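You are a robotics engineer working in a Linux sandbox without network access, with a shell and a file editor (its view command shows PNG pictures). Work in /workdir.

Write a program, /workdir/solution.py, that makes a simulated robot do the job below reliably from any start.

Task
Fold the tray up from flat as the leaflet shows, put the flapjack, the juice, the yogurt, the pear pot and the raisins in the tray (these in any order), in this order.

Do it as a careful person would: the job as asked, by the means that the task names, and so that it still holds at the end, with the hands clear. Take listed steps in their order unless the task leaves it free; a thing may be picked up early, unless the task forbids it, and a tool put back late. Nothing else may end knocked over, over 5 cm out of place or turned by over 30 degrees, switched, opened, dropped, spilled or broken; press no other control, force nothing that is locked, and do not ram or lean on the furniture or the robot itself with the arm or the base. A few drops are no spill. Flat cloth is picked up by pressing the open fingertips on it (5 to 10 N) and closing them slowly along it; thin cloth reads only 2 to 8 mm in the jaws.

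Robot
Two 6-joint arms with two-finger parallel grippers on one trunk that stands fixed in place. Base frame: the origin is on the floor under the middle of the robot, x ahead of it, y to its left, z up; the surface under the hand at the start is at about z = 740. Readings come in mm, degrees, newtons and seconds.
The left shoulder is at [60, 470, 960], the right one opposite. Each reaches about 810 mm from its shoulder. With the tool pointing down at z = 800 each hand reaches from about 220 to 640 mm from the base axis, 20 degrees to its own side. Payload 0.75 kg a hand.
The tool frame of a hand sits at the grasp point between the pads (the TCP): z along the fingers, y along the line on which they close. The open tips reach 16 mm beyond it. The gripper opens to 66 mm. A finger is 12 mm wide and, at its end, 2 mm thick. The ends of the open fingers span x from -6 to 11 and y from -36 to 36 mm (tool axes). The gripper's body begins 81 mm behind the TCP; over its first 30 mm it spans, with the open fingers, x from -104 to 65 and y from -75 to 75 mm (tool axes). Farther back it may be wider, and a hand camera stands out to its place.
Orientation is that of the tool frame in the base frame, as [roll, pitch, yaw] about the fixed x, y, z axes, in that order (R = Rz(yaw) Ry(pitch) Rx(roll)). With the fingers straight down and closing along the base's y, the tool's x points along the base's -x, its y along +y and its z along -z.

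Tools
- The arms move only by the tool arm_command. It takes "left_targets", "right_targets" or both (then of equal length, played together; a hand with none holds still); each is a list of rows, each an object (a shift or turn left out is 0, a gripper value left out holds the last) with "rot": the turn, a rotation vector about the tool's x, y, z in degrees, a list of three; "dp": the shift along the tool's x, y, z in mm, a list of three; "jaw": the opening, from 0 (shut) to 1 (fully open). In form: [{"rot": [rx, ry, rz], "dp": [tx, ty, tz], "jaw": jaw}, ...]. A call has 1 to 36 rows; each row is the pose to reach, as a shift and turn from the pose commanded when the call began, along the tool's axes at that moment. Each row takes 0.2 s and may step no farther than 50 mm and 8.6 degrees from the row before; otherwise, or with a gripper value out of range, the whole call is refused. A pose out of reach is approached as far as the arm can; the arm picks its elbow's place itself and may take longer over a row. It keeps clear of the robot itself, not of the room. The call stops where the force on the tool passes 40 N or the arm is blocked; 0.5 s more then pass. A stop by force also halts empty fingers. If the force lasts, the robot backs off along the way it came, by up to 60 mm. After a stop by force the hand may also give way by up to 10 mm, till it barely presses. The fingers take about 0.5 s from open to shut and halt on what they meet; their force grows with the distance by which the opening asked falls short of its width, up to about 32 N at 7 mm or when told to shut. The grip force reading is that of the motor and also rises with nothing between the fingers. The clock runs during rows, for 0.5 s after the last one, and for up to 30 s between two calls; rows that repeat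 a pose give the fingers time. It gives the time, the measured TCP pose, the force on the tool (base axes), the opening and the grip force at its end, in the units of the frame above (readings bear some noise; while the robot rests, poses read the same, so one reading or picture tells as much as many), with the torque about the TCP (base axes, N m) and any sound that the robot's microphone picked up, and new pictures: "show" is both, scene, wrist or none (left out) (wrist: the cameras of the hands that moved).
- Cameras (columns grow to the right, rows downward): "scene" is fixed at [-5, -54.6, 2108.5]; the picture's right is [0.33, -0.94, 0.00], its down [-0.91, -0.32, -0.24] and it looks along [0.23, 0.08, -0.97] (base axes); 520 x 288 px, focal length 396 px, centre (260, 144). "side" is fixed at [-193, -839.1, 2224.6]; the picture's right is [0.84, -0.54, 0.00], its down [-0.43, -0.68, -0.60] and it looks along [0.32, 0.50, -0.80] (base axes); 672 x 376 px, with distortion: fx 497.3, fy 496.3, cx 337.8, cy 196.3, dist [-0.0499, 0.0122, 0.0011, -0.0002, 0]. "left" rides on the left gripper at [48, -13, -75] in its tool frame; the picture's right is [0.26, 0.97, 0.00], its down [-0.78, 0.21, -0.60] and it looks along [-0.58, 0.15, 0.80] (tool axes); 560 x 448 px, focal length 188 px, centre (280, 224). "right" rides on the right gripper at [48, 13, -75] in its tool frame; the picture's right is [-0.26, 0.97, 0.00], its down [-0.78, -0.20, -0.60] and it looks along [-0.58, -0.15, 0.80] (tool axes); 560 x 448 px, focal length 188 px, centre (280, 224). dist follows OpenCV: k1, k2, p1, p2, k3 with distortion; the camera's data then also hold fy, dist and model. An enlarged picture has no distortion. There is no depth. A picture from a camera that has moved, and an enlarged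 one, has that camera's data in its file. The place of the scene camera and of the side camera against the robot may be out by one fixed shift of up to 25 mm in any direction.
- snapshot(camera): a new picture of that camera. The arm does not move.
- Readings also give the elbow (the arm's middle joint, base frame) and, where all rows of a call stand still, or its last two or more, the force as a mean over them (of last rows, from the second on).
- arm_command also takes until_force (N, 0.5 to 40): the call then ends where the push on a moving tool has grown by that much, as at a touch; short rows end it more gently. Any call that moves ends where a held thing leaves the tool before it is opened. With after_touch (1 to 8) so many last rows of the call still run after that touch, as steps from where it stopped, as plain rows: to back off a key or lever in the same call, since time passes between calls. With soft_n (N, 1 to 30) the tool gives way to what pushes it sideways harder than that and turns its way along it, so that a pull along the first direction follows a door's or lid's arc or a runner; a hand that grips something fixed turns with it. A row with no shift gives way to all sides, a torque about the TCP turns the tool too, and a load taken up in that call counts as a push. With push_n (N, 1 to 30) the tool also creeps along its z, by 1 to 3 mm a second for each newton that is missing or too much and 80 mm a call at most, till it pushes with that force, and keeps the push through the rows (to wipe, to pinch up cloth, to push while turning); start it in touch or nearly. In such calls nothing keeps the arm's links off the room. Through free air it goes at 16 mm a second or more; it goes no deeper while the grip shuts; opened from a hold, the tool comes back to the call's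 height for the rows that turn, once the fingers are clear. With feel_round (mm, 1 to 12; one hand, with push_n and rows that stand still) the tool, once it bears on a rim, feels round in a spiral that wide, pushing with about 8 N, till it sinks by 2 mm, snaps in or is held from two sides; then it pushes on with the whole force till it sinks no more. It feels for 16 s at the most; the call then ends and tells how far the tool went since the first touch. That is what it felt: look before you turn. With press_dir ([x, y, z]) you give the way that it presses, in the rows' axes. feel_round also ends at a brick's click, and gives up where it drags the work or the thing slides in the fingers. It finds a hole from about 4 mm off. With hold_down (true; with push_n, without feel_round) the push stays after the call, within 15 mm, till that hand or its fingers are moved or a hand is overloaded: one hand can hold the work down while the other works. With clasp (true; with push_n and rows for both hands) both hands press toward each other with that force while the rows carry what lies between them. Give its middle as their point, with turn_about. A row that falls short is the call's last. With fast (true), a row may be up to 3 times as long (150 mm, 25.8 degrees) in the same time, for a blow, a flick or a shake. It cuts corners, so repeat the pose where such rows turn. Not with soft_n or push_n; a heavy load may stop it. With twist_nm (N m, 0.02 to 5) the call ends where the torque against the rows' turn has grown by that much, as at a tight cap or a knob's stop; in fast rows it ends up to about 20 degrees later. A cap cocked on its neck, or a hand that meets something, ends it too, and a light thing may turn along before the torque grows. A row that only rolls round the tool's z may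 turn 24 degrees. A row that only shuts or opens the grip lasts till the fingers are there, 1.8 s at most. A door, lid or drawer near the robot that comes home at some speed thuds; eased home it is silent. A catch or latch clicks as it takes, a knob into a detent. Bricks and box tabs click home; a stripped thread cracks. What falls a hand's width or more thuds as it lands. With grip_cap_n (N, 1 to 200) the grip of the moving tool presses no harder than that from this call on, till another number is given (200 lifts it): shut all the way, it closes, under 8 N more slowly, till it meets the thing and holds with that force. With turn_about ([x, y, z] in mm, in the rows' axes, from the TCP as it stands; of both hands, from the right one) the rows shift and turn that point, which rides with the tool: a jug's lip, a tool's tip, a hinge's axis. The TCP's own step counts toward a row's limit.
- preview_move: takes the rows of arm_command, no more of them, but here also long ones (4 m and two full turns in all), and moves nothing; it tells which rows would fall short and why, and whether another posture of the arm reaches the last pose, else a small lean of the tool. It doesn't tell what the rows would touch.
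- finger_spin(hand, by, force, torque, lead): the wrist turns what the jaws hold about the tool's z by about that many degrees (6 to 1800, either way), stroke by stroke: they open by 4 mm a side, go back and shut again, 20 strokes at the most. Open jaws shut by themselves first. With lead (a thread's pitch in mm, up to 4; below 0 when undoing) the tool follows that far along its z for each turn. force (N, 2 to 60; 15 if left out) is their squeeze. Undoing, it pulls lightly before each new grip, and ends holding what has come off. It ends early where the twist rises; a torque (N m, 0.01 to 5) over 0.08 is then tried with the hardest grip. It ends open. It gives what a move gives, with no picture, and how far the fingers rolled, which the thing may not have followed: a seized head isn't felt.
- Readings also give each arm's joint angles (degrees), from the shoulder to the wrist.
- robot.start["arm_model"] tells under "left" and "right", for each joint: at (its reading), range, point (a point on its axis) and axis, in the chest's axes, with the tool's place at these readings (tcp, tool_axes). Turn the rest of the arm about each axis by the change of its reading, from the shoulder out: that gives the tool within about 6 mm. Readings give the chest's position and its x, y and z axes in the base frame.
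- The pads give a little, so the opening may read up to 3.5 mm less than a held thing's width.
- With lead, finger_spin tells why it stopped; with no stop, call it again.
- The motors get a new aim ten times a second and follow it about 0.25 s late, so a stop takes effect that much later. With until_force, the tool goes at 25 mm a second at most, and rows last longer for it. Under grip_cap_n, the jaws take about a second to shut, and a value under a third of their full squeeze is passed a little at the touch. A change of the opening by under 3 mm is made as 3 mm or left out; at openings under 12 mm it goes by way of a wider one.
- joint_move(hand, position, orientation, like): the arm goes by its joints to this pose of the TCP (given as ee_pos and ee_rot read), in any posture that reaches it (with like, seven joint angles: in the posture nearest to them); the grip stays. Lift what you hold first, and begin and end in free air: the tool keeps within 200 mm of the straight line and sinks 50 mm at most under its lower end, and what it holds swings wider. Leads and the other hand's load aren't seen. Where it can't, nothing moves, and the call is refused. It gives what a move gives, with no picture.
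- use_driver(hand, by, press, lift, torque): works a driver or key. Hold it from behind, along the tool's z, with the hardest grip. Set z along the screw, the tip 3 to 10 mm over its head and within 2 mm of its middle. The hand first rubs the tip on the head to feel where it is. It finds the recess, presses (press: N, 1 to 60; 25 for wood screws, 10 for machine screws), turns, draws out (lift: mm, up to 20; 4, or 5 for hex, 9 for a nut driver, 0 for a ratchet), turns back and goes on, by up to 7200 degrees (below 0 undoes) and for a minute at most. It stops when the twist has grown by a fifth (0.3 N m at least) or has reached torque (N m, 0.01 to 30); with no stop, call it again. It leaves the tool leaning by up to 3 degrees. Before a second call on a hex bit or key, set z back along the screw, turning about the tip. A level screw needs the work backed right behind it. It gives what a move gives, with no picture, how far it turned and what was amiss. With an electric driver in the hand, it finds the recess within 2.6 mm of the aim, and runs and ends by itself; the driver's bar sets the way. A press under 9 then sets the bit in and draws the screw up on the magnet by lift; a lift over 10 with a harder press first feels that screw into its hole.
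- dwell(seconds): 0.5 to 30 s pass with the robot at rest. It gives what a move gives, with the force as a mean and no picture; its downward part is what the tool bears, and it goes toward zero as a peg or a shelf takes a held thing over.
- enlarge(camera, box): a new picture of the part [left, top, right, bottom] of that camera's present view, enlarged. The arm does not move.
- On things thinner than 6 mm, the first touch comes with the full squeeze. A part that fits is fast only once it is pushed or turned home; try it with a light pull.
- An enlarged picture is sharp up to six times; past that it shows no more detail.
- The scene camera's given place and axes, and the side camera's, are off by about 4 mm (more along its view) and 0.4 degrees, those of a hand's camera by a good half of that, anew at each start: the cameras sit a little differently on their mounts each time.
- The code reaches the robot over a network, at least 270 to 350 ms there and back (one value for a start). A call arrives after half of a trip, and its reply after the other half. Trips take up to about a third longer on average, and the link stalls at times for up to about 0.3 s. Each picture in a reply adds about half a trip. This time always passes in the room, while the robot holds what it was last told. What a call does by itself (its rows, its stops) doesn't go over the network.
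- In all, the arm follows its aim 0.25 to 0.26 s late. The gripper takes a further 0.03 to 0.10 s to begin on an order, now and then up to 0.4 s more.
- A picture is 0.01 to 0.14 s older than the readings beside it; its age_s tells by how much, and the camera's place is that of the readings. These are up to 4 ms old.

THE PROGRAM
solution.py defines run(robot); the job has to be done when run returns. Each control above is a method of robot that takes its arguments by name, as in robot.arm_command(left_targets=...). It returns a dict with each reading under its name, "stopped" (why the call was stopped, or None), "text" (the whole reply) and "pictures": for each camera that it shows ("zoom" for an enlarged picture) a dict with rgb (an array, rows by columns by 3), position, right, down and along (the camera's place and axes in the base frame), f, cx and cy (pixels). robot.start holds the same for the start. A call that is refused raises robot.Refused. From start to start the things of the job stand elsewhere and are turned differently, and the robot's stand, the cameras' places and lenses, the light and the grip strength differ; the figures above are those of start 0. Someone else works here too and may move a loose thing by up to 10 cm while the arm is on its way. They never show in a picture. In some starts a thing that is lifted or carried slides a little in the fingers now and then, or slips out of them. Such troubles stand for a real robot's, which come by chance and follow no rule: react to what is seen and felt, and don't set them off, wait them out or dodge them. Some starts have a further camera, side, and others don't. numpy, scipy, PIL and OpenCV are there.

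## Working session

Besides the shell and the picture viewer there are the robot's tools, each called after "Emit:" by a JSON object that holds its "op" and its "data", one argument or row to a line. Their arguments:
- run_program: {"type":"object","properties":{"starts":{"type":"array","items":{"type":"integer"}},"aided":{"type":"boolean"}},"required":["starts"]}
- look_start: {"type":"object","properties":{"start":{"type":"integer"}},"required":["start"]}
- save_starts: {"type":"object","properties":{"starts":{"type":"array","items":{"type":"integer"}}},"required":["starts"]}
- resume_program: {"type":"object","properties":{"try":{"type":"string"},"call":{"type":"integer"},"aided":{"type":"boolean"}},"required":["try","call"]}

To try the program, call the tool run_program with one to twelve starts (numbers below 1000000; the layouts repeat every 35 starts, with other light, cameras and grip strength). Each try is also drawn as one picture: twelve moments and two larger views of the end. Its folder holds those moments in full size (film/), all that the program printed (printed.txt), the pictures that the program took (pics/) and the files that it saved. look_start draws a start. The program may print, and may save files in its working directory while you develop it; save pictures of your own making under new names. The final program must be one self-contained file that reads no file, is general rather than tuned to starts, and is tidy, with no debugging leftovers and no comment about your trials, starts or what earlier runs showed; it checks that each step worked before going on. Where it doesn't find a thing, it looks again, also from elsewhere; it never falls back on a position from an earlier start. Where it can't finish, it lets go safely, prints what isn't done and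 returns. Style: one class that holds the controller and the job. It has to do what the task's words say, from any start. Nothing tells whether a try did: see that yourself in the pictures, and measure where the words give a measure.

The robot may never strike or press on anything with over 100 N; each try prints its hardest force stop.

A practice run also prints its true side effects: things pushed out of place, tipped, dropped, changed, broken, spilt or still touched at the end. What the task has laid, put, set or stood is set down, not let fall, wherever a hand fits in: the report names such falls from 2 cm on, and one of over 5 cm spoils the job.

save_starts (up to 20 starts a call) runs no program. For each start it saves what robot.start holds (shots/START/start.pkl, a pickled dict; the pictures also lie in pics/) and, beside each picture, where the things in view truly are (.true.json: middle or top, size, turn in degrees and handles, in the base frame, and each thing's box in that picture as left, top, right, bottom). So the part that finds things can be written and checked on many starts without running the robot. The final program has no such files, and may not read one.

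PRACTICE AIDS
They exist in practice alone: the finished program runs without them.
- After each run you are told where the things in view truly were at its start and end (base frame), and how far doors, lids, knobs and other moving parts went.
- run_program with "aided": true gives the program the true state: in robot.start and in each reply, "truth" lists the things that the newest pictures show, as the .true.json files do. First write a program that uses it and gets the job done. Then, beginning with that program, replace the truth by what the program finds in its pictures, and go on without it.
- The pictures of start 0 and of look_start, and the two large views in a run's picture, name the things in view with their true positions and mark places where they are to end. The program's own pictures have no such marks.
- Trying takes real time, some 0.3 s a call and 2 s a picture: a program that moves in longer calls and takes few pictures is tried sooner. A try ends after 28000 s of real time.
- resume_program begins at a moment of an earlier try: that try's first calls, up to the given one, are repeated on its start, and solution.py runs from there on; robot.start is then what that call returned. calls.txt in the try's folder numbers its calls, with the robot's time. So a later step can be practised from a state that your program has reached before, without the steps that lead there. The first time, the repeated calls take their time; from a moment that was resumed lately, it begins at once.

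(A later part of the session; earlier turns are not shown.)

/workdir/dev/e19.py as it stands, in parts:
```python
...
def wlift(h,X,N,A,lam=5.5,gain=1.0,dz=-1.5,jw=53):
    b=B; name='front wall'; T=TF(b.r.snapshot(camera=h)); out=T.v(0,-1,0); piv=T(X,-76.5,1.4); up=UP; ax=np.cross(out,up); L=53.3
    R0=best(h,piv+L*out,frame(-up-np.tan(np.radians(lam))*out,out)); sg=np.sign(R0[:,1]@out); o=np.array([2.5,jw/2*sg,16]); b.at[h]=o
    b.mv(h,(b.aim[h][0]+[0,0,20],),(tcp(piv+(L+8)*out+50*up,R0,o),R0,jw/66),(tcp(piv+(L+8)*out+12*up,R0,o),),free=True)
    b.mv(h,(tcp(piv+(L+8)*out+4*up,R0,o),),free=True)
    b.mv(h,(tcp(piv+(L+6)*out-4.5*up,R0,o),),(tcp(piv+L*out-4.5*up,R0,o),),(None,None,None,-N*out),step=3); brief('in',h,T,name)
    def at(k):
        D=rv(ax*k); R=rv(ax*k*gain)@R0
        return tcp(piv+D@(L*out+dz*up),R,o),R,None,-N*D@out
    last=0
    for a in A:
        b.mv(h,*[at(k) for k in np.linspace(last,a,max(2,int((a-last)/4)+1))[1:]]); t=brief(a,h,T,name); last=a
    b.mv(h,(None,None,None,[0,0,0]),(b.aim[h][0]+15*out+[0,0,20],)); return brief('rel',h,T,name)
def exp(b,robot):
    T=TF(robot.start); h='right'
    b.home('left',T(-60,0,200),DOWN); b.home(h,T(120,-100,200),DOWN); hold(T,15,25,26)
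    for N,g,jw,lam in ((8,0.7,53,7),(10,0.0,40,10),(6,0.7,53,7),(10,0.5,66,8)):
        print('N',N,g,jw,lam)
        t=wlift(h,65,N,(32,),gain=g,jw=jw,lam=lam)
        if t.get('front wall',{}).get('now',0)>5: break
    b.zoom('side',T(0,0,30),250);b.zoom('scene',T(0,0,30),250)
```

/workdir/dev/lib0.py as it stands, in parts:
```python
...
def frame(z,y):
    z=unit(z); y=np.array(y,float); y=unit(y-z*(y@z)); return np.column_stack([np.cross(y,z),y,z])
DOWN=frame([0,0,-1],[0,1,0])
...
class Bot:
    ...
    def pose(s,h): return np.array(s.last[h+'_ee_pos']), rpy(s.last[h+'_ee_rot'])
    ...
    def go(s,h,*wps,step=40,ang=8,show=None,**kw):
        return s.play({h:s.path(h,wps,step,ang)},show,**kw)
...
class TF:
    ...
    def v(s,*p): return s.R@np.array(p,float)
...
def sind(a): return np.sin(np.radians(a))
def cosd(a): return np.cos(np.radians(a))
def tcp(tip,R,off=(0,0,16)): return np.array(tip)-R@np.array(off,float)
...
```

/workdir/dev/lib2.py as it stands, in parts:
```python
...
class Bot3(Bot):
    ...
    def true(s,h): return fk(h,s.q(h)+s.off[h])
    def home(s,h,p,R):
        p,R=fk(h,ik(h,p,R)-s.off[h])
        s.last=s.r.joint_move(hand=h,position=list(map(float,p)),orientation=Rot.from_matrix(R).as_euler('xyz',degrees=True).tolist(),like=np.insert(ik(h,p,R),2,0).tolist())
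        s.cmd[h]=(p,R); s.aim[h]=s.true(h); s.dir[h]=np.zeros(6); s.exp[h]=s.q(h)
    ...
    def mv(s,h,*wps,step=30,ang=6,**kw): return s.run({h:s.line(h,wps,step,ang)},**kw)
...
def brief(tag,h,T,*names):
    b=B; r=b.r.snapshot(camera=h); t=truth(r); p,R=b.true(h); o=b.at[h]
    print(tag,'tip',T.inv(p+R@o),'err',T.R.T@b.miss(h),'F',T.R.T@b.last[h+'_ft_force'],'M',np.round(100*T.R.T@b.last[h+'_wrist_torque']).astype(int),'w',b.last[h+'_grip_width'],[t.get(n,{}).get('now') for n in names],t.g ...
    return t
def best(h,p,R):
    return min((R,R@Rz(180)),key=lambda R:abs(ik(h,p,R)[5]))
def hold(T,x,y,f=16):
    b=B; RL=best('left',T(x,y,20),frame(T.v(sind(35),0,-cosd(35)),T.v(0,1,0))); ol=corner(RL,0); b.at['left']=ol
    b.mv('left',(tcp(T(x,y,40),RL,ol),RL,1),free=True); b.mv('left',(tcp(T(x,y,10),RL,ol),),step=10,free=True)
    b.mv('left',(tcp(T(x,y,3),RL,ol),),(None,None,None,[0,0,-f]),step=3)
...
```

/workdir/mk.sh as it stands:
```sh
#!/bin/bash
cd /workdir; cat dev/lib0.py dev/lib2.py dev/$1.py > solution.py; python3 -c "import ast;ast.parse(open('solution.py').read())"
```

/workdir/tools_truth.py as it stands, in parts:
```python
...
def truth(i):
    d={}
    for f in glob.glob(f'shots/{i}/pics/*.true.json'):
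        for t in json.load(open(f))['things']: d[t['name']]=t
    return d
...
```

Emit:
{"op": "run_program", "data": {
  "starts": [31],
  "aided": true
}}

```text
start 31: the program ran to its end; ended at 63 s after 43 calls; force stops 0; side effects: togo is still touched; picture: runs/028_start31/film.png
truly, at the start (base frame, mm): tray middle [396.0, -55.0, 741.0], turned -91.0 degrees; flapjack middle [475.0, -439.0, 751.0], turned 65.0 degrees; tray inside top [400.0, -55.0, 743.0], turned -91.0 degrees; juice middle [430.0, 334.0, 792.0], turned 59.0 degrees; yogurt middle [352.0, -473.0, 783.0], turned -104.0 degrees; pear pot middle [301.0, -353.0, 764.0], turned -169.0 degrees; raisins middle [366.0, 260.0, 776.0], turned 171.0 degrees; tray left outer wall middle [399.0, 85.0, 741.0], turned to 0.0 degrees (shut 90.0, open 0.0); tray right inner wall middle [392.0, -254.0, 741.0], turned to 0.0 degrees (shut 90.0, open 0.0); tray left front ear middle [297.0, 91.0, 741.0], turned to 0.0 degrees (shut 90.0, open 0.0); tray left wall top middle [399.0, 115.0, 741.0], turned to 0.0 degrees (shut 90.0, open 0.0); tray right wall top middle [392.0, -225.0, 741.0], turned to 0.0 degrees (shut 90.0, open 0.0); tray front wall middle [293.0, -53.0, 741.0], turned to 0.0 degrees (shut 90.0, open 0.0); tray left inner wall middle [400.0, 144.0, 741.0], turned to 0.0 degrees (shut 90.0, open 0.0); tray right outer wall middle [393.0, -195.0, 741.0], turned to 0.0 degrees (shut 90.0, open 0.0); tray right front ear middle [291.0, -198.0, 741.0], turned to 0.0 degrees (shut 90.0, open 0.0)
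truly, at the end (base frame, mm): tray middle [395.0, -51.0, 741.0], turned -91.0 degrees; flapjack middle [475.0, -439.0, 751.0], turned 65.0 degrees; tray inside top [399.0, -51.0, 743.0], turned -91.0 degrees; juice middle [430.0, 334.0, 792.0], turned 59.0 degrees; yogurt middle [352.0, -473.0, 783.0], turned -104.0 degrees; pear pot middle [301.0, -353.0, 764.0], turned -169.0 degrees; raisins middle [366.0, 260.0, 776.0], turned 171.0 degrees; tray back wall middle [498.0, -53.0, 742.0], turned to 0.0 degrees (shut 90.0, open 0.0); tray front wall middle [292.0, -48.0, 742.0], turned to 0.0 degrees (shut 90.0, open 0.0); tray right front ear middle [290.0, -193.0, 742.0], turned to 0.0 degrees (shut 90.0, open 0.0); tray right outer wall middle [392.0, -191.0, 742.0], turned to 0.1 degrees (shut 90.0, open 0.0); tray right back ear middle [494.0, -197.0, 742.0], turned to 0.1 degrees (shut 90.0, open 0.0); tray left outer wall middle [398.0, 89.0, 742.0], turned to 0.0 degrees (shut 90.0, open 0.0); tray right wall top middle [392.0, -220.0, 742.0], turned to 0.0 degrees (shut 90.0, open 0.0); tray left back ear middle [500.0, 92.0, 742.0], turned to 0.0 degrees (shut 90.0, open 0.0); tray right inner wall middle [391.0, -250.0, 742.0], turned to 0.0 degrees (shut 90.0, open 0.0)
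truly, parts that move: tray left outer wall turns from 90 (shut) to 0 (open) degrees: 0 at the start, 0 to 0 on the way, 0 at the end; tray right inner wall turns from 90 (shut) to 0 (open) degrees: 0 at the start, 0 to 0 on the way, 0 at the end; tray left front ear turns from 90 (shut) to 0 (open) degrees: 0 at the start, 0 to 0 on the way, 0 at the end; tray left wall top turns from 90 (shut) to 0 (open) degrees: 0 at the start, 0 to 0 on the way, -0 at the end; tray right wall top turns from 90 (shut) to 0 (open) degrees: 0 at the start, 0 to 0 on the way, 0 at the end; tray front wall turns from 90 (shut) to 0 (open) degrees: 0 at the start, 0 to 0 on the way, 0 at the end; tray left inner wall turns from 90 (shut) to 0 (open) degrees: 0 at the start, 0 to 0 on the way, 0 at the end; tray right outer wall turns from 90 (shut) to 0 (open) degrees: 0 at the start, 0 to 0.1 on the way, 0.1 at the end
N 8 0.7 53 7
in tip [  62.3 -128.    -0.4] err [-2.7  1.8  2.7] F [  4.9 -11.8   1.7] M [-35 -29   0] w 54.6 [0.0] [394.0, -52.0, 741.0] -91.0
32 tip [  65.7 -108.    24.3] err [ 0.7 14.5 -4.1] F [ 2.1 -3.4  1. ] M [13  8 -4] w 52.9 [-0.0] [394.0, -52.0, 741.0] -91.0
rel tip [  65.8 -136.1   45.9] err [ 0.8  1.4 -2.4] F [-2.7  2.  -3. ] M [15 10 -1] w 52.9 [-0.0] [394.0, -52.0, 741.0] -91.0
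N 10 0.0 40 10
in tip [  61.7 -127.6   -0.2] err [-3.3  2.2  2.9] F [  4.1 -11.1   1. ] M [-33 -24  -8] w 41.3 [-0.0] [395.0, -52.0, 741.0] -91.0
32 tip [  66.8 -112.2   25.9] err [ 1.8 10.3 -2.5] F [ 0.  -0.6 -3.1] M [ 8 15  1] w 39.8 [-0.0] [395.0, -52.0, 741.0] -91.0
rel tip [  65.8 -136.1   45.5] err [ 0.8  1.4 -2.8] F [-3.   2.6 -2.9] M [5 8 9] w 39.8 [-0.0] [395.0, -52.0, 741.0] -91.0
N 6 0.7 53 7
in tip [  62.3 -128.5   -0.6] err [-2.7  1.3  2.5] F [  5.7 -11.6  -0.9] M [-26  -7  -1] w 54.5 [-0.0] [395.0, -51.0, 741.0] -91.0
32 tip [  64.7 -112.3   24.6] err [-0.3 10.2 -3.7] F [ 4.1 -3.1  1.6] M [11  5  0] w 52.8 [-0.0] [395.0, -51.0, 741.0] -91.0
rel tip [  64.4 -138.2   45.6] err [-0.6 -0.7 -2.8] F [-3.7  2.9 -2.1] M [ 9 10  3] w 52.8 [-0.0] [395.0, -51.0, 741.0] -91.0
N 10 0.5 66 8
in tip [  62.4 -128.4   -0.1] err [-2.6  1.4  3. ] F [  5.3 -13.6   1.4] M [-45 -26  -6] w 66.0 [-0.0] [395.0, -51.0, 741.0] -91.0
32 tip [  64.9 -105.9   25.7] err [-0.1 16.6 -2.7] F [ 3.5 -2.4  0.5] M [9 6 0] w 65.7 [0.0] [395.0, -51.0, 741.0] -91.0
rel tip [  66.  -137.    45.5] err [ 1.   0.5 -2.9] F [-4.5  2.3 -2.1] M [13 12  3] w 65.7 [0.0] [395.0, -51.0, 741.0] -91.0
```

```bash
cd /workdir && python3 - <<'EOF'
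s=open('dev/e18.py').read()
s=s[:s.index('def exp')]+'''def exp(b,robot):
    T=TF(robot.start); h='right'
    b.home('left',T(-60,0,200),DOWN); b.home(h,T(120,-100,200),DOWN); hold(T,15,25,26)
    for N,g,jw,lam in ((9,0.7,66,3.5),(9,0.4,66,3.0),(9,0.0,66,3.5),(9,0.7,66,4.5),(11,0.6,66,2.0)):
        print('N',N,g,jw,lam)
        t=wlift(h,65,N,(32,),gain=g,jw=jw,lam=lam,dz=-2.5)
        if t.get('front wall',{}).get('now',0)>5: break
'''
s=s.replace("brief('in',h,T,name)","brief('in',h,T,name); print('   lean',np.degrees(np.arcsin(-b.true(h)[1][:,2]@out)))")
open('dev/e19.py','w').write(s)
EOF
./mk.sh e19
```

```text
(no output)
```

Emit:
{"op": "run_program", "data": {
  "starts": [31],
  "aided": true
}}

```text
start 31: the program ran to its end; ended at 73 s after 50 calls; force stops 1, the hardest at 40 N; side effects: none; picture: runs/029_start31/film.png
truly, at the start (base frame, mm): tray middle [396.0, -55.0, 741.0], turned -91.0 degrees; flapjack middle [475.0, -439.0, 751.0], turned 65.0 degrees; tray inside top [400.0, -55.0, 743.0], turned -91.0 degrees; juice middle [430.0, 334.0, 792.0], turned 59.0 degrees; yogurt middle [352.0, -473.0, 783.0], turned -104.0 degrees; pear pot middle [301.0, -353.0, 764.0], turned -169.0 degrees; raisins middle [366.0, 260.0, 776.0], turned 171.0 degrees; tray left outer wall middle [399.0, 85.0, 741.0], turned to 0.0 degrees (shut 90.0, open 0.0); tray right inner wall middle [392.0, -254.0, 741.0], turned to 0.0 degrees (shut 90.0, open 0.0); tray left front ear middle [297.0, 91.0, 741.0], turned to 0.0 degrees (shut 90.0, open 0.0); tray left wall top middle [399.0, 115.0, 741.0], turned to 0.0 degrees (shut 90.0, open 0.0); tray right wall top middle [392.0, -225.0, 741.0], turned to 0.0 degrees (shut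 90.0, open 0.0); tray front wall middle [293.0, -53.0, 741.0], turned to 0.0 degrees (shut 90.0, open 0.0); tray left inner wall middle [400.0, 144.0, 741.0], turned to 0.0 degrees (shut 90.0, open 0.0); tray right outer wall middle [393.0, -195.0, 741.0], turned to 0.0 degrees (shut 90.0, open 0.0); tray right front ear middle [291.0, -198.0, 741.0], turned to 0.0 degrees (shut 90.0, open 0.0)
truly, at the end (base frame, mm): tray middle [442.0, -40.0, 742.0], turned -83.0 degrees; flapjack middle [475.0, -439.0, 751.0], turned 65.0 degrees; tray inside top [446.0, -40.0, 743.0], turned -83.0 degrees; juice middle [430.0, 334.0, 792.0], turned 59.0 degrees; yogurt middle [352.0, -473.0, 783.0], turned -104.0 degrees; pear pot middle [301.0, -353.0, 764.0], turned -169.0 degrees; raisins middle [366.0, 260.0, 776.0], turned 171.0 degrees; tray front wall middle [339.0, -53.0, 742.0], turned to -0.0 degrees (shut 90.0, open 0.0); tray right front ear middle [359.0, -196.0, 742.0], turned to 0.0 degrees (shut 90.0, open 0.0); tray right outer wall middle [459.0, -179.0, 742.0], turned to -0.0 degrees (shut 90.0, open 0.0); tray back wall middle [544.0, -28.0, 742.0], turned to 0.0 degrees (shut 90.0, open 0.0); tray right wall top middle [463.0, -209.0, 742.0], turned to 0.0 degrees (shut 90.0, open 0.0); tray left outer wall middle [424.0, 98.0, 742.0], turned to -0.0 degrees (shut 90.0, open 0.0); tray right back ear middle [561.0, -171.0, 742.0], turned to 0.0 degrees (shut 90.0, open 0.0); tray right inner wall middle [467.0, -238.0, 742.0], turned to 0.0 degrees (shut 90.0, open 0.0); tray left front ear middle [323.0, 90.0, 742.0], turned to 0.1 degrees (shut 90.0, open 0.0)
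truly, parts that move: tray left outer wall turns from 90 (shut) to 0 (open) degrees: 0 at the start, 0 to 0.1 on the way, -0 at the end; tray right inner wall turns from 90 (shut) to 0 (open) degrees: 0 at the start, 0 to 0 on the way, 0 at the end; tray left front ear turns from 90 (shut) to 0 (open) degrees: 0 at the start, 0 to 0.1 on the way, 0.1 at the end; tray left wall top turns from 90 (shut) to 0 (open) degrees: 0 at the start, 0 to 0 on the way, 0 at the end; tray right wall top turns from 90 (shut) to 0 (open) degrees: 0 at the start, 0 to 0 on the way, 0 at the end; tray front wall turns from 90 (shut) to 0 (open) degrees: 0 at the start, 0 to 0.3 on the way, -0 at the end; tray left inner wall turns from 90 (shut) to 0 (open) degrees: 0 at the start, 0 to 0 on the way, 0 at the end; tray right outer wall turns from 90 (shut) to 0 (open) degrees: 0 at the start, 0 to 0.1 on the way, -0 at the end
N 9 0.7 66 3.5
in tip [  61.  -126.7   -0.8] err [-4.   3.1  2.3] F [  4.7 -13.8   6.5] M [-63 -27   2] w 66.0 [-0.0] [396.0, -51.0, 741.0] -91.0
   lean 4.358150444774586
32 tip [  66.1 -107.4   21.9] err [ 1.1 15.7 -5.6] F [ 3.6 -2.5  1. ] M [ 6  4 -1] w 66.0 [0.1] [396.0, -51.0, 741.0] -91.0
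rel tip [  66.8 -138.3   44.4] err [ 1.8 -0.3 -3.1] F [-3.5  2.2 -2.5] M [17  7  0] w 66.0 [0.1] [396.0, -51.0, 741.0] -91.0
N 9 0.4 66 3.0
   !! stopped in row 8 (left hand): the force on the tool passed its limit at 40 N (the readings are from after the stop); the commanded pose is now the measured one
in tip [  62.3 -128.3   -0.7] err [-0.  0. -0.] F [ 0.5 -0.9  6.6] M [-26   0   1] w 66.0 [-0.0] [397.0, -50.0, 741.0] -91.0
   lean 3.5973590419476364
32 tip [  61.  -106.1   31.2] err [-4.  17.   3.7] F [ 3.3 -3.8  0.6] M [ 9  6 -4] w 66.0 [0.3] [400.0, -50.0, 741.0] -90.0
rel tip [  62.2 -135.1   53. ] err [-2.8  2.9  5.5] F [-3.5  2.8 -4.1] M [14  9  0] w 66.0 [0.3] [400.0, -50.0, 741.0] -90.0
N 9 0.0 66 3.5
in tip [  58.6 -115.3    1.9] err [-6.4 14.5  5. ] F [ 0.6 -0.6 -2.4] M [ -8 -11  -5] w 66.0 [0.2] [412.0, -49.0, 742.0] -88.0
   lean 5.915853905923064
32 tip [  62.7 -112.5   26.2] err [-2.3 10.5 -1.3] F [ 0.5  0.4 -2.7] M [ 7 14  0] w 66.0 [0.2] [412.0, -49.0, 742.0] -88.0
rel tip [  64.3 -140.4   47.5] err [-0.7 -2.4 -0. ] F [-3.4  2.5 -2. ] M [15 11  5] w 66.0 [0.2] [412.0, -49.0, 742.0] -88.0
N 9 0.7 66 4.5
in tip [  59.8 -114.2    2.1] err [-5.2 15.6  5.2] F [ 0.8 -0.4 -2.7] M [ -7 -14  -2] w 66.0 [0.2] [425.0, -47.0, 742.0] -85.0
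   lean 7.0257678612145815
32 tip [  65.6 -108.5   21.7] err [ 0.6 14.6 -5.8] F [ 3.7 -3.3  0.7] M [10  4  0] w 66.0 [0.2] [425.0, -47.0, 742.0] -85.0
rel tip [  65.1 -139.4   42.4] err [ 0.1 -1.4 -5.1] F [-4.4  3.1 -2.1] M [14 11  2] w 66.0 [0.2] [425.0, -47.0, 742.0] -85.0
N 11 0.6 66 2.0
in tip [  61.9 -110.2    0.9] err [-3.1 19.6  4. ] F [-0.6 -0.7 -3.4] M [-10  -7   2] w 66.0 [-0.0] [442.0, -40.0, 742.0] -83.0
   lean 5.875119629143106
   !! right hand out of reach, approached as far as the arm can: row 7 (row 7: the arm would meet the other arm; short by 2.0 mm and 3.0 degrees)
32 tip [  64.8 -107.1   18.4] err [-0.2 15.9 -9.1] F [ 3.5 -3.8  1.9] M [13  7  0] w 66.0 [-0.0] [442.0, -40.0, 742.0] -83.0
rel tip [  62.9 -146.3   37.1] err [ -2.1  -8.3 -10.5] F [-3.6  4.7 -2.8] M [19  8 -2] w 66.0 [-0.0] [442.0, -40.0, 742.0] -83.0
```

```bash
cd /workdir && tail -12 runs/026_start31/calls.txt | cut -c1-200 && cat > dev/e20.py <<'EOF'
START=31
def exp(b,robot):
    h='right'; N=('back wall','right back ear')
    T=TF(robot.snapshot(camera='right'))
    b.go(h,(b.pose(h)[0]+T.v(0,15,60),)); b.home(h,T(140,70,130),DOWN)
    T=TF(robot.snapshot(camera='right')); b.at[h]=np.array([2.5,0,16.])
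    def fork(A,yaw):
        d=T.v(cosd(yaw),sind(yaw),0); R=best(h,T(*A),frame([0,0,-1],d)); return tcp(T(*A)+33*d,R,b.at[h]),R,1
    b.mv(h,fork((98,118,100),-35),fork((98,118,60),-35),free=True)
    b.mv(h,fork((98,118,35),-35),free=True); brief('down',h,T,*N)
    b.mv(h,fork((98,84,35),-35)); brief('up',h,T,*N)
    for y in (10,25,35):
        b.mv(h,fork((98,84,35),y)); brief('yaw%d'%y,h,T,*N)
        b.mv(h,fork((98,84,35),-25)); t=brief('back',h,T,*N)
        if t['right back ear']['now']<0: break
    b.mv(h,fork((98,115,35),-30),fork((98,115,100),-30)); brief('out',h,T,*N)
    R1=frame(T.v(-0.36,-0.15,-1),T.v(0,-1,0)); o=np.array([2.5,-33,16]); b.at[h]=o
    def arc(a):
        e=np.array([76.5+53.3*cosd(a)+1.5*sind(a),1.4+53.3*sind(a)-1.5*cosd(a)])
        f=np.array([76.5+41*cosd(a)+1.5*sind(a),1.4+41*sind(a)-1.5*cosd(a)])
        y,z=e-[2,12] if a<80 else f
        return tcp(T(80,y,max(z,3)),R1,o),R1,1
    b.mv(h,(tcp(T(80,125,90),R1,o),R1,1),(tcp(T(80,125,30),R1,o),),free=True); brief('ready',h,T,*N)
    last=45
    for a in (120,140,155):
        b.mv(h,*[arc(k) for k in np.linspace(last,a,8)],step=15); brief('push%d'%a,h,T,*N)
        back=max(20,0.55*a-22)
        b.mv(h,*[arc(k) for k in np.linspace(a,back,8)],step=15); brief('rel',h,T,*N); last=back
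EOF
./mk.sh e20
```

```text
50 94.9 s arm_command
51 95.2 s snapshot
52 97.9 s arm_command
53 98.2 s snapshot
54 100.9 s arm_command
55 101.2 s snapshot
56 104.0 s arm_command
57 104.3 s snapshot
58 115.3 s dwell
59 115.8 s snapshot
60 116.3 s enlarge
61 116.8 s enlarge
```

Emit:
{"op": "resume_program", "data": {
  "try": "runs/026_start31",
  "call": 58,
  "aided": true
}}

```text
start 31: the program ran to its end; ended at 158 s after 29 calls; force stops 0; side effects: togo is still touched; picture: runs/030_start31/film.png
truly, at the start (base frame, mm): tray middle [396.0, -55.0, 741.0], turned -91.0 degrees; flapjack middle [475.0, -439.0, 751.0], turned 65.0 degrees; tray inside top [400.0, -55.0, 743.0], turned -91.0 degrees; juice middle [430.0, 334.0, 792.0], turned 59.0 degrees; yogurt middle [352.0, -473.0, 783.0], turned -104.0 degrees; pear pot middle [301.0, -353.0, 764.0], turned -169.0 degrees; raisins middle [366.0, 260.0, 776.0], turned 171.0 degrees; tray left outer wall middle [399.0, 85.0, 741.0], turned to 0.0 degrees (shut 90.0, open 0.0); tray right inner wall middle [392.0, -254.0, 741.0], turned to 0.0 degrees (shut 90.0, open 0.0); tray left front ear middle [297.0, 91.0, 741.0], turned to 0.0 degrees (shut 90.0, open 0.0); tray left wall top middle [399.0, 115.0, 741.0], turned to 0.0 degrees (shut 90.0, open 0.0); tray right wall top middle [392.0, -225.0, 741.0], turned to 0.0 degrees (shut 90.0, open 0.0); tray front wall middle [293.0, -53.0, 741.0], turned to 0.0 degrees (shut 90.0, open 0.0); tray left inner wall middle [400.0, 144.0, 741.0], turned to 0.0 degrees (shut 90.0, open 0.0); tray right outer wall middle [393.0, -195.0, 741.0], turned to 0.0 degrees (shut 90.0, open 0.0); tray right front ear middle [291.0,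 -198.0, 741.0], turned to 0.0 degrees (shut 90.0, open 0.0)
truly, at the end (base frame, mm): tray middle [384.0, -56.0, 741.0], turned -96.0 degrees; flapjack middle [475.0, -439.0, 751.0], turned 65.0 degrees; tray inside top [388.0, -56.0, 743.0], turned -96.0 degrees; juice middle [430.0, 334.0, 792.0], turned 59.0 degrees; yogurt middle [352.0, -473.0, 783.0], turned -104.0 degrees; pear pot middle [301.0, -353.0, 764.0], turned -169.0 degrees; raisins middle [366.0, 260.0, 776.0], turned 171.0 degrees; tray right back ear middle [456.0, -208.0, 765.0], turned to -7.3 degrees (shut 90.0, open 0.0); tray front wall middle [281.0, -45.0, 742.0], turned to 0.0 degrees (shut 90.0, open 0.0); tray back wall middle [467.0, -64.0, 767.0], turned to 75.7 degrees (shut 90.0, open 0.0); tray right outer wall middle [370.0, -195.0, 742.0], turned to 0.0 degrees (shut 90.0, open 0.0); tray right wall top middle [367.0, -225.0, 742.0], turned to -0.3 degrees (shut 90.0, open 0.0); tray right inner wall middle [364.0, -254.0, 742.0], turned to 0.3 degrees (shut 90.0, open 0.0); tray left outer wall middle [398.0, 83.0, 742.0], turned to 0.0 degrees (shut 90.0, open 0.0); tray right front ear middle [268.0, -189.0, 742.0], turned to 0.0 degrees (shut 90.0, open 0.0); tray left front ear middle [297.0, 98.0, 742.0], turned to 0.1 degrees (shut 90.0, open 0.0)
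truly, parts that move: tray left outer wall turns from 90 (shut) to 0 (open) degrees: 0 at the start, 0 to 0.1 on the way, 0 at the end; tray right inner wall turns from 90 (shut) to 0 (open) degrees: 0 at the start, 0 to 0.3 on the way, 0.3 at the end; tray left front ear turns from 90 (shut) to 0 (open) degrees: 0 at the start, 0 to 0.1 on the way, 0.1 at the end; tray left wall top turns from 90 (shut) to 0 (open) degrees: 0 at the start, 0 to 0 on the way, -0 at the end; tray right wall top turns from 90 (shut) to 0 (open) degrees: 0 at the start, -0.3 to 0.6 on the way, -0.3 at the end; tray front wall turns from 90 (shut) to 0 (open) degrees: 0 at the start, 0 to 0 on the way, 0 at the end; tray left inner wall turns from 90 (shut) to 0 (open) degrees: 0 at the start, 0 to 0 on the way, 0 at the end; tray right outer wall turns from 90 (shut) to 0 (open) degrees: 0 at the start, 0 to 0.1 on the way, 0 at the end
down tip [125.4  98.6  33.3] err [ 0.3 -0.5 -1.7] F [-0.6  0.3  1.2] M [-10  -9   3] w 63.6 [53.8, 14.9] [384.0, -56.0, 741.0] -96.0
up tip [127.   71.   37.9] err [1.9 5.9 2.9] F [-3.3  6.5  1.7] M [-3  0 -6] w 63.8 [85.6, 14.2] [384.0, -56.0, 741.0] -96.0
yaw10 tip [127.2  92.5  38. ] err [-3.3  2.8  3. ] F [-2.1 -0.8  1.1] M [ 12   7 -24] w 64.0 [91.7, -31.5] [384.0, -56.0, 741.0] -96.0
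back tip [129.7  74.4  36.8] err [1.8 4.3 1.8] F [-2.8  6.6  1.1] M [ -3   7 -13] w 63.6 [88.2, -7.8] [384.0, -56.0, 741.0] -96.0
out tip [126.2  98.6  97.5] err [-0.4  0.1 -2.5] F [-0.2 -0.3 -2.4] M [7 9 6] w 63.6 [55.6, -5.3] [384.0, -56.0, 741.0] -96.0
ready tip [ 80.4 123.2  27.5] err [ 0.4 -1.8 -2.5] F [-1.4  1.2  1.3] M [-11  -6   5] w 63.6 [55.4, -5.2] [384.0, -56.0, 741.0] -96.0
push120 tip [83.8 65.3 39. ] err [3.8 8.  1.3] F [-3.7  9.7 -2.5] M [ 2 -9 12] w 64.4 [111.4, -5.2] [384.0, -56.0, 741.0] -96.0
rel tip [ 80.8 114.2  26.4] err [0.8 0.3 1.1] F [ 2.7 -4.3  0.6] M [ 12   6 -10] w 63.6 [60.3, -5.2] [384.0, -56.0, 741.0] -96.0
push140 tip [83.4 56.2 32.6] err [ 3.4 10.2  3.7] F [-2.4  9.4 -1.5] M [ 0 -7  3] w 64.4 [128.9, -5.2] [384.0, -56.0, 741.0] -96.0
rel tip [ 80.  106.7  32.5] err [0.  0.4 0.3] F [ 2.4 -5.   1.9] M [ 11   7 -10] w 63.6 [68.4, -5.2] [384.0, -56.0, 741.0] -96.0
push155 tip [81.9 52.2 27.6] err [ 1.9 12.2  7.5] F [ 1.8  5.1 12.4] M [ 32 -20  -1] w 64.0 [139.5, -10.7] [384.0, -56.0, 741.0] -96.0
rel tip [ 80.1 100.6  37.7] err [0.1 0.8 1.4] F [ 2.5 -3.9  0.7] M [14  4 -9] w 63.6 [75.7, -7.3] [384.0, -56.0, 741.0] -96.0
```

```bash
cd /workdir && cat tools_truth.py geo.py dev/pnp0.py mk.sh && python3 - <<'EOF'
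import json,glob,pickle
from tools_truth import truth
import numpy as np
t=truth(0); print(type(t)); 
for k in (t if isinstance(t,dict) else range(len(t))): print(k,t[k])
s=pickle.load(open('shots/0/start.pkl','rb')); print(s.keys()); print({k:(v if k!='rgb' else v.shape) for k,v in s['pictures']['right'].items()})
EOF
```

```text
import json,glob,numpy as np,pickle
def truth(i):
    d={}
    for f in glob.glob(f'shots/{i}/pics/*.true.json'):
        for t in json.load(open(f))['things']: d[t['name']]=t
    return d
if __name__=='__main__':
  for i in range(35):
    d=truth(i); s=pickle.load(open(f'shots/{i}/start.pkl','rb'))
    t=d['tray']
    print(i,'tray',t['centre'],t['size'],t['yaw'],'|',' '.join(f"{n[:4]}({d[n]['centre'][0]:.0f},{d[n]['centre'][1]:.0f},{d[n]['yaw']:.0f})" if n in d else n+'?' for n in ['flapjack','juice','yogurt','pear pot','raisins']), list(s['pictures']), np.round(s['pictures']['scene']['position']), s['pictures']['scene']['f'])
  print(sorted({n for i in range(35) for n in truth(i)}))
  for n in ['flapjack','juice','yogurt','pear pot','raisins','tray inside']:
    print(n,{tuple(truth(i)[n]['size']) for i in range(35) if n in truth(i)})
from tools_truth import *
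from collections import defaultdict
acc=defaultdict(lambda:defaultdict(list))
for i in range(35):
    d=truth(i); t=d['tray']; c=np.array(t['centre']); a=np.radians(t['yaw'])
    R=np.array([[np.cos(a),-np.sin(a),0],[np.sin(a),np.cos(a),0],[0,0,1]])
    for n,v in d.items():
        if n.startswith('tray '):
            for k in ('centre','pivot','top'):
                if k in v: acc[n][k].append(R.T@(np.array(v[k])-c))
            if 'handles' in v: acc[n]['h'].append(R.T@(np.array(v['handles'][0])-c))
            if 'axis' in v: acc[n]['axis'].append(R.T@np.array(v['axis']))
    if 'leaflet' in d: print(i,d['leaflet'])
    if 'disposables pack' in d: print(i,d['disposables pack'])
for n in sorted(acc):
    print(n)
    for k,v in acc[n].items(): print('   ',k,np.round(np.mean(v,0),1),np.round(np.std(v,0),1),len(v))
from scipy.optimize import least_squares
from scipy.ndimage import map_coordinates
QUAD=[(0,129.8),(110,129.8),(110,127.8),(158,123.7),(182.5,111.5),(182.5,83),(179,79.2),(167,79.2),(167,73.7),(224.5,71),(224.5,56),None,(224.5,24),(224.5,0)]
SLOT=[(104.3,24.6),(108.8,24.6),(108.8,56.2),(104.3,56.2),(104.3,24.6)]
def outline(step=5):
    P=[];N=[]
    for poly in (QUAD,SLOT):
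        for a,c in zip(poly,poly[1:]):
            if a is None or c is None: continue
            a=np.array(a,float);c=np.array(c,float); L=np.linalg.norm(c-a)
            if L<4: continue
            n=max(1,int(L/step)); d=(c-a)/L
            for i in range(n):
                for sx in (1,-1):
                    for sy in (1,-1):
                        p=a+(c-a)*(i+.5)/n; P.append([p[0]*sx,p[1]*sy,2.9]); N.append([-d[1]*sx,d[0]*sy,0])
    return np.array(P),np.array(N)
OP,ON=outline()
def cam_of(pic): return np.array(pic['position']), Rot.from_matrix(np.column_stack([pic['right'],pic['down'],pic['along']])).as_matrix()
def proj(pic,c,R,P):
    d=(P-c)@R; z=np.maximum(d[:,2],1e-3)
    return np.stack([pic['cx']+pic['f']*d[:,0]/z-.5,pic['cy']+pic['f']*d[:,1]/z-.5],-1),d[:,2]
def classes(rgb):
    f=cv2.GaussianBlur(rgb.astype(np.float32),(0,0),0.7); r,g,b=f[...,0],f[...,1],f[...,2]; s=r+g+b+1
    k=(r-g)/s; card=(k>0.045)&(k<0.2)&(g>b*1.12)&(r>70)
    green=(k<0.012)&(g>b*1.04)&(g>45)
    return card.astype(np.float32),green.astype(np.float32),f
def pnp(pic,Tc,TR,dbg=None):
    c,R=cam_of(pic); c0,R0=c,R; card,green,f=classes(pic['rgb']); H,W=card.shape
    P=OP@TR.T+Tc; N=ON@TR.T
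    for rng in (45,30,16,8,4,3):
        uv,z=proj(pic,c,R,P); t=proj(pic,c,R,P+np.cross(N,[0,0,1.]))[0]-uv; t/=np.linalg.norm(t,axis=1)[:,None]+1e-9
        n=np.stack([t[:,1],-t[:,0]],1); n*=np.sign(np.sum(n*(proj(pic,c,R,P+N)[0]-uv),1))[:,None]
        ok=(z>20)&(uv[:,0]>3)&(uv[:,0]<W-4)&(uv[:,1]>3)&(uv[:,1]<H-4)
        s=np.arange(-rng-6,rng+6.1,0.5); S=uv[:,None]+s[None,:,None]*n[:,None]
        g=lambda im: map_coordinates(im,[S[...,1],S[...,0]],order=1,cval=0)
        C,G,Rr=g(card),g(green),g(f[...,0])
        m=len(s); idx=np.arange(12,m-12)
        side=(np.sum((c-P)*N,1)>0)
        sc=np.mean([C[:,idx-k] for k in (2,3,4,5)],0)*np.max([G[:,idx+k] for k in (3,5,8,11)],0)*(1-np.mean([C[:,idx+k] for k in (2,3)],0))
        grad=(Rr[:,idx-1]-Rr[:,idx+1])
        val=(sc>0.7)*grad*np.exp(-(s[idx]/rng)**2)
        j=val.argmax(1); ok&=val.max(1)>3
        ar=np.arange(len(P)); jj=np.clip(j,1,len(idx)-2); a,b_,d=grad[ar,jj-1],grad[ar,jj],grad[ar,jj+1]
        off=s[idx][j]+0.5*np.clip(0.5*(a-d)/np.minimum(a-2*b_+d,-1e-3),-1,1)
        Q=uv+off[:,None]*n
        def res(x):
            cc=c+x[:3]; RR=rv(x[3:])@R
            return np.concatenate([np.sum((proj(pic,cc,RR,P[ok])[0]-Q[ok])*n[ok],1),(cc-c0)/30,tv(RR@R0.T)/10])
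        r=least_squares(res,np.zeros(6),loss='cauchy',f_scale=max(0.5,rng/6)); c=c+r.x[:3]; R=rv(r.x[3:])@R
    e=r.fun[:-6]
    if dbg is not None:
        im=cv2.resize(pic['rgb'],None,fx=2,fy=2); uv,z=proj(pic,c,R,P)
        for p,o in zip(uv[z>20],ok[z>20]): cv2.circle(im,(int(p[0]*2+1),int(p[1]*2+1)),2,(0,0,255) if o else (255,0,0),-1)
        dbg.append(im)
    return c,R,np.median(np.abs(e)),int(np.sum(np.abs(e)<1)),int(ok.sum())
def true_tool(pic,pose,Tc,TR,dbg=None):
    c,R,e,n,m=pnp(pic,Tc,TR,dbg); c0,R0=cam_of(pic); D=R@R0.T
    return c+D@(pose[0]-c0), D@pose[1], e,n,m
#!/bin/bash
cd /workdir; cat dev/lib0.py dev/lib2.py dev/$1.py > solution.py; python3 -c "import ast;ast.parse(open('solution.py').read())"
<class 'dict'>
tray {'name': 'tray', 'centre': [395.0, -49.0, 741.0], 'size': [226.0, 153.0, 3.0], 'yaw': -124.0, 'tilt': 0, 'foot_top_z': [740.0, 743.0], 'box': [122, 32, 272, 199]}
flapjack {'name': 'flapjack', 'centre': [586.0, -163.0, 751.0], 'size': [80.0, 36.0, 22.0], 'yaw': 88.0, 'tilt': 0, 'foot_top_z': [740.0, 762.0]}
tray inside {'name': 'tray inside', 'top': [398.0, -51.0, 743.0], 'size': [182.0, 126.0], 'yaw': -124.0}
juice {'name': 'juice', 'centre': [325.0, 346.0, 792.0], 'size': [48.0, 38.0, 105.0], 'yaw': 179.0, 'tilt': 0, 'foot_top_z': [740.0, 845.0], 'box': [399, 127, 478, 178]}
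yogurt {'name': 'yogurt', 'centre': [283.0, -332.0, 783.0], 'size': [42.0, 42.0, 86.0], 'yaw': 152.0, 'tilt': 0, 'foot_top_z': [740.0, 826.0]}
pear pot {'name': 'pear pot', 'centre': [494.0, -319.0, 764.0], 'size': [56.0, 56.0, 48.0], 'yaw': 117.0, 'tilt': 0, 'foot_top_z': [740.0, 788.0], 'box': [21, 145, 77, 168]}
raisins {'name': 'raisins', 'centre': [524.0, 276.0, 776.0], 'size': [52.0, 24.0, 72.0], 'yaw': 59.0, 'tilt': 0, 'foot_top_z': [740.0, 812.0], 'box': [328, 212, 344, 244]}
tray right back ear {'name': 'tray right back ear', 'centre': [400.0, -226.0, 741.0], 'handles': [[380.0, -249.0, 741.0]], 'moves': 'turns', 'axis': [-0.83, 0.55, 0.0], 'pivot': [421.0, -198.0, 741.0], 'now': 0.0, 'shut_open': [90.0, 0.0], 'box': [72, 87, 122, 140]}
tray right outer wall {'name': 'tray right outer wall', 'centre': [318.0, -166.0, 741.0], 'moves': 'turns', 'axis': [-0.83, 0.55, 0.0], 'pivot': [333.0, -144.0, 741.0], 'now': 0.0, 'shut_open': [90.0, 0.0], 'box': [88, 0, 159, 118]}
tray right wall top {'name': 'tray right wall top', 'centre': [301.0, -191.0, 741.0], 'moves': 'turns', 'axis': [-0.83, 0.55, 0.0], 'pivot': [303.0, -188.0, 741.0], 'now': 0.0, 'shut_open': [90.0, 0.0], 'box': [84, 0, 117, 90]}
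tray right inner wall {'name': 'tray right inner wall', 'centre': [285.0, -215.0, 741.0], 'handles': [[275.0, -230.0, 741.0]], 'moves': 'turns', 'axis': [-0.83, 0.55, 0.0], 'pivot': [300.0, -193.0, 741.0], 'now': 0.0, 'shut_open': [90.0, 0.0], 'box': [47, 0, 111, 87]}
tray back wall {'name': 'tray back wall', 'centre': [481.0, -106.0, 741.0], 'moves': 'turns', 'axis': [-0.55, -0.83, 0.0], 'pivot': [459.0, -91.0, 741.0], 'now': 0.0, 'shut_open': [90.0, 0.0], 'box': [113, 119, 224, 211]}
tray right front ear {'name': 'tray right front ear', 'centre': [231.0, -113.0, 741.0], 'handles': [[217.0, -141.0, 741.0]], 'moves': 'turns', 'axis': [-0.83, 0.55, 0.0], 'pivot': [248.0, -84.0, 741.0], 'now': 0.0, 'shut_open': [90.0, 0.0], 'box': [131, 0, 176, 32]}
tray front wall {'name': 'tray front wall', 'centre': [309.0, 8.0, 741.0], 'moves': 'turns', 'axis': [0.55, 0.83, 0.0], 'pivot': [331.0, -7.0, 741.0], 'now': 0.0, 'shut_open': [90.0, 0.0], 'box': [161, 0, 291, 148]}
tray left front ear {'name': 'tray left front ear', 'centre': [390.0, 127.0, 741.0], 'handles': [[410.0, 150.0, 741.0]], 'moves': 'turns', 'axis': [0.83, -0.55, 0.0], 'pivot': [369.0, 100.0, 741.0], 'now': 0.0, 'shut_open': [90.0, 0.0], 'box': [272, 128, 309, 172]}
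tray left outer wall {'name': 'tray left outer wall', 'centre': [472.0, 68.0, 741.0], 'moves': 'turns', 'axis': [0.83, -0.55, 0.0], 'pivot': [458.0, 45.0, 741.0], 'now': 0.0, 'shut_open': [90.0, 0.0], 'box': [226, 150, 291, 213]}
dict_keys(['stopped', 'text', 't', 'left_ee_pos', 'left_ee_rot', 'left_ft_force', 'left_wrist_torque', 'left_grip_width', 'left_finger_force', 'left_joint angles', 'left_elbow', 'right_ee_pos', 'right_ee_rot', 'right_ft_force', 'right_wrist_torque', 'right_grip_width', 'right_finger_force', 'right_joint angles', 'right_elbow', 'chest position', 'chest axes', 'pictures', 'arm_model'])
{'position': array([ 334.4, -156.2, 1062. ]), 'right': array([ 0.2539,  0.9671, -0.0113]), 'down': array([ 0.7822, -0.1985,  0.5905]), 'along': array([ 0.5689, -0.1588, -0.807 ]), 'f': 188.5, 'cx': 280.0, 'cy': 224.0, 'age_s': 0.053, 'rgb': (448, 560, 3)}
```

```bash
cd /workdir && python3 - <<'EOF'
import pickle
L=pickle.load(open('runs/029_start31/log.pkl','rb'))
for l in L:
    if 'out of reach' in l['text']:
        print(l['text'][:1500]); print(l.keys()); break
EOF
```

```text
t: 70.2
left_ee_pos: [425.2, -62.2, 765.5]
left_ee_rot: [-179.1, 35.1, 91.5]
left_ft_force: [-3.3, 4.1, 0.5]
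left_wrist_torque: [-0.03, -0.11, 0.08]
left_grip_width: 66.0
left_finger_force: 0.2
left_joint angles: [48.8, 58.7, 0.0, 58.3, 35.4, 40.9, -62.7]
left_elbow: [249.0, 253.9, 1064.9]
right_ee_pos: [358.0, -113.7, 772.4]
right_ee_rot: [172.5, 4.3, -84.4]
right_ft_force: [-3.5, -3.8, 1.9]
right_wrist_torque: [0.08, -0.12, 0.0]
right_grip_width: 66.0
right_finger_force: 0.0
right_joint angles: [46.6, 39.5, 0.0, 88.3, 9.8, 55.6, -55.2]
right_elbow: [222.9, -298.1, 1153.9]
right hand out of reach, approached as far as the arm can: row 7 (row 7: the arm would meet the other arm; short by 2.0 mm and 3.0 degrees)
right joints allow a turn about the tool's z of: [230.0, -120.0]
chest position: [0.1, 0.0, 960.0]
chest axes: [[1.0, 0.0, 0.0], [0.0, 1.0, 0.0], [0.0, 0.0, 1.0]]
stops so far: 1, the hardest at 40 N
dict_keys(['stopped', 'text', 't', 'left_ee_pos', 'left_ee_rot', 'left_ft_force', 'left_wrist_torque', 'left_grip_width', 'left_finger_force', 'left_joint angles', 'left_elbow', 'right_ee_pos', 'right_ee_rot', 'right_ft_force', 'right_wrist_torque', 'right_grip_width', 'right_finger_force', 'right_joint angles', 'right_elbow', 'right hand out of reach, approached as far as the arm can', "right joints allow a turn about the tool's z of", 'chest position', 'chest axes', 'stops so far', 'truth', 'cmd'])
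```

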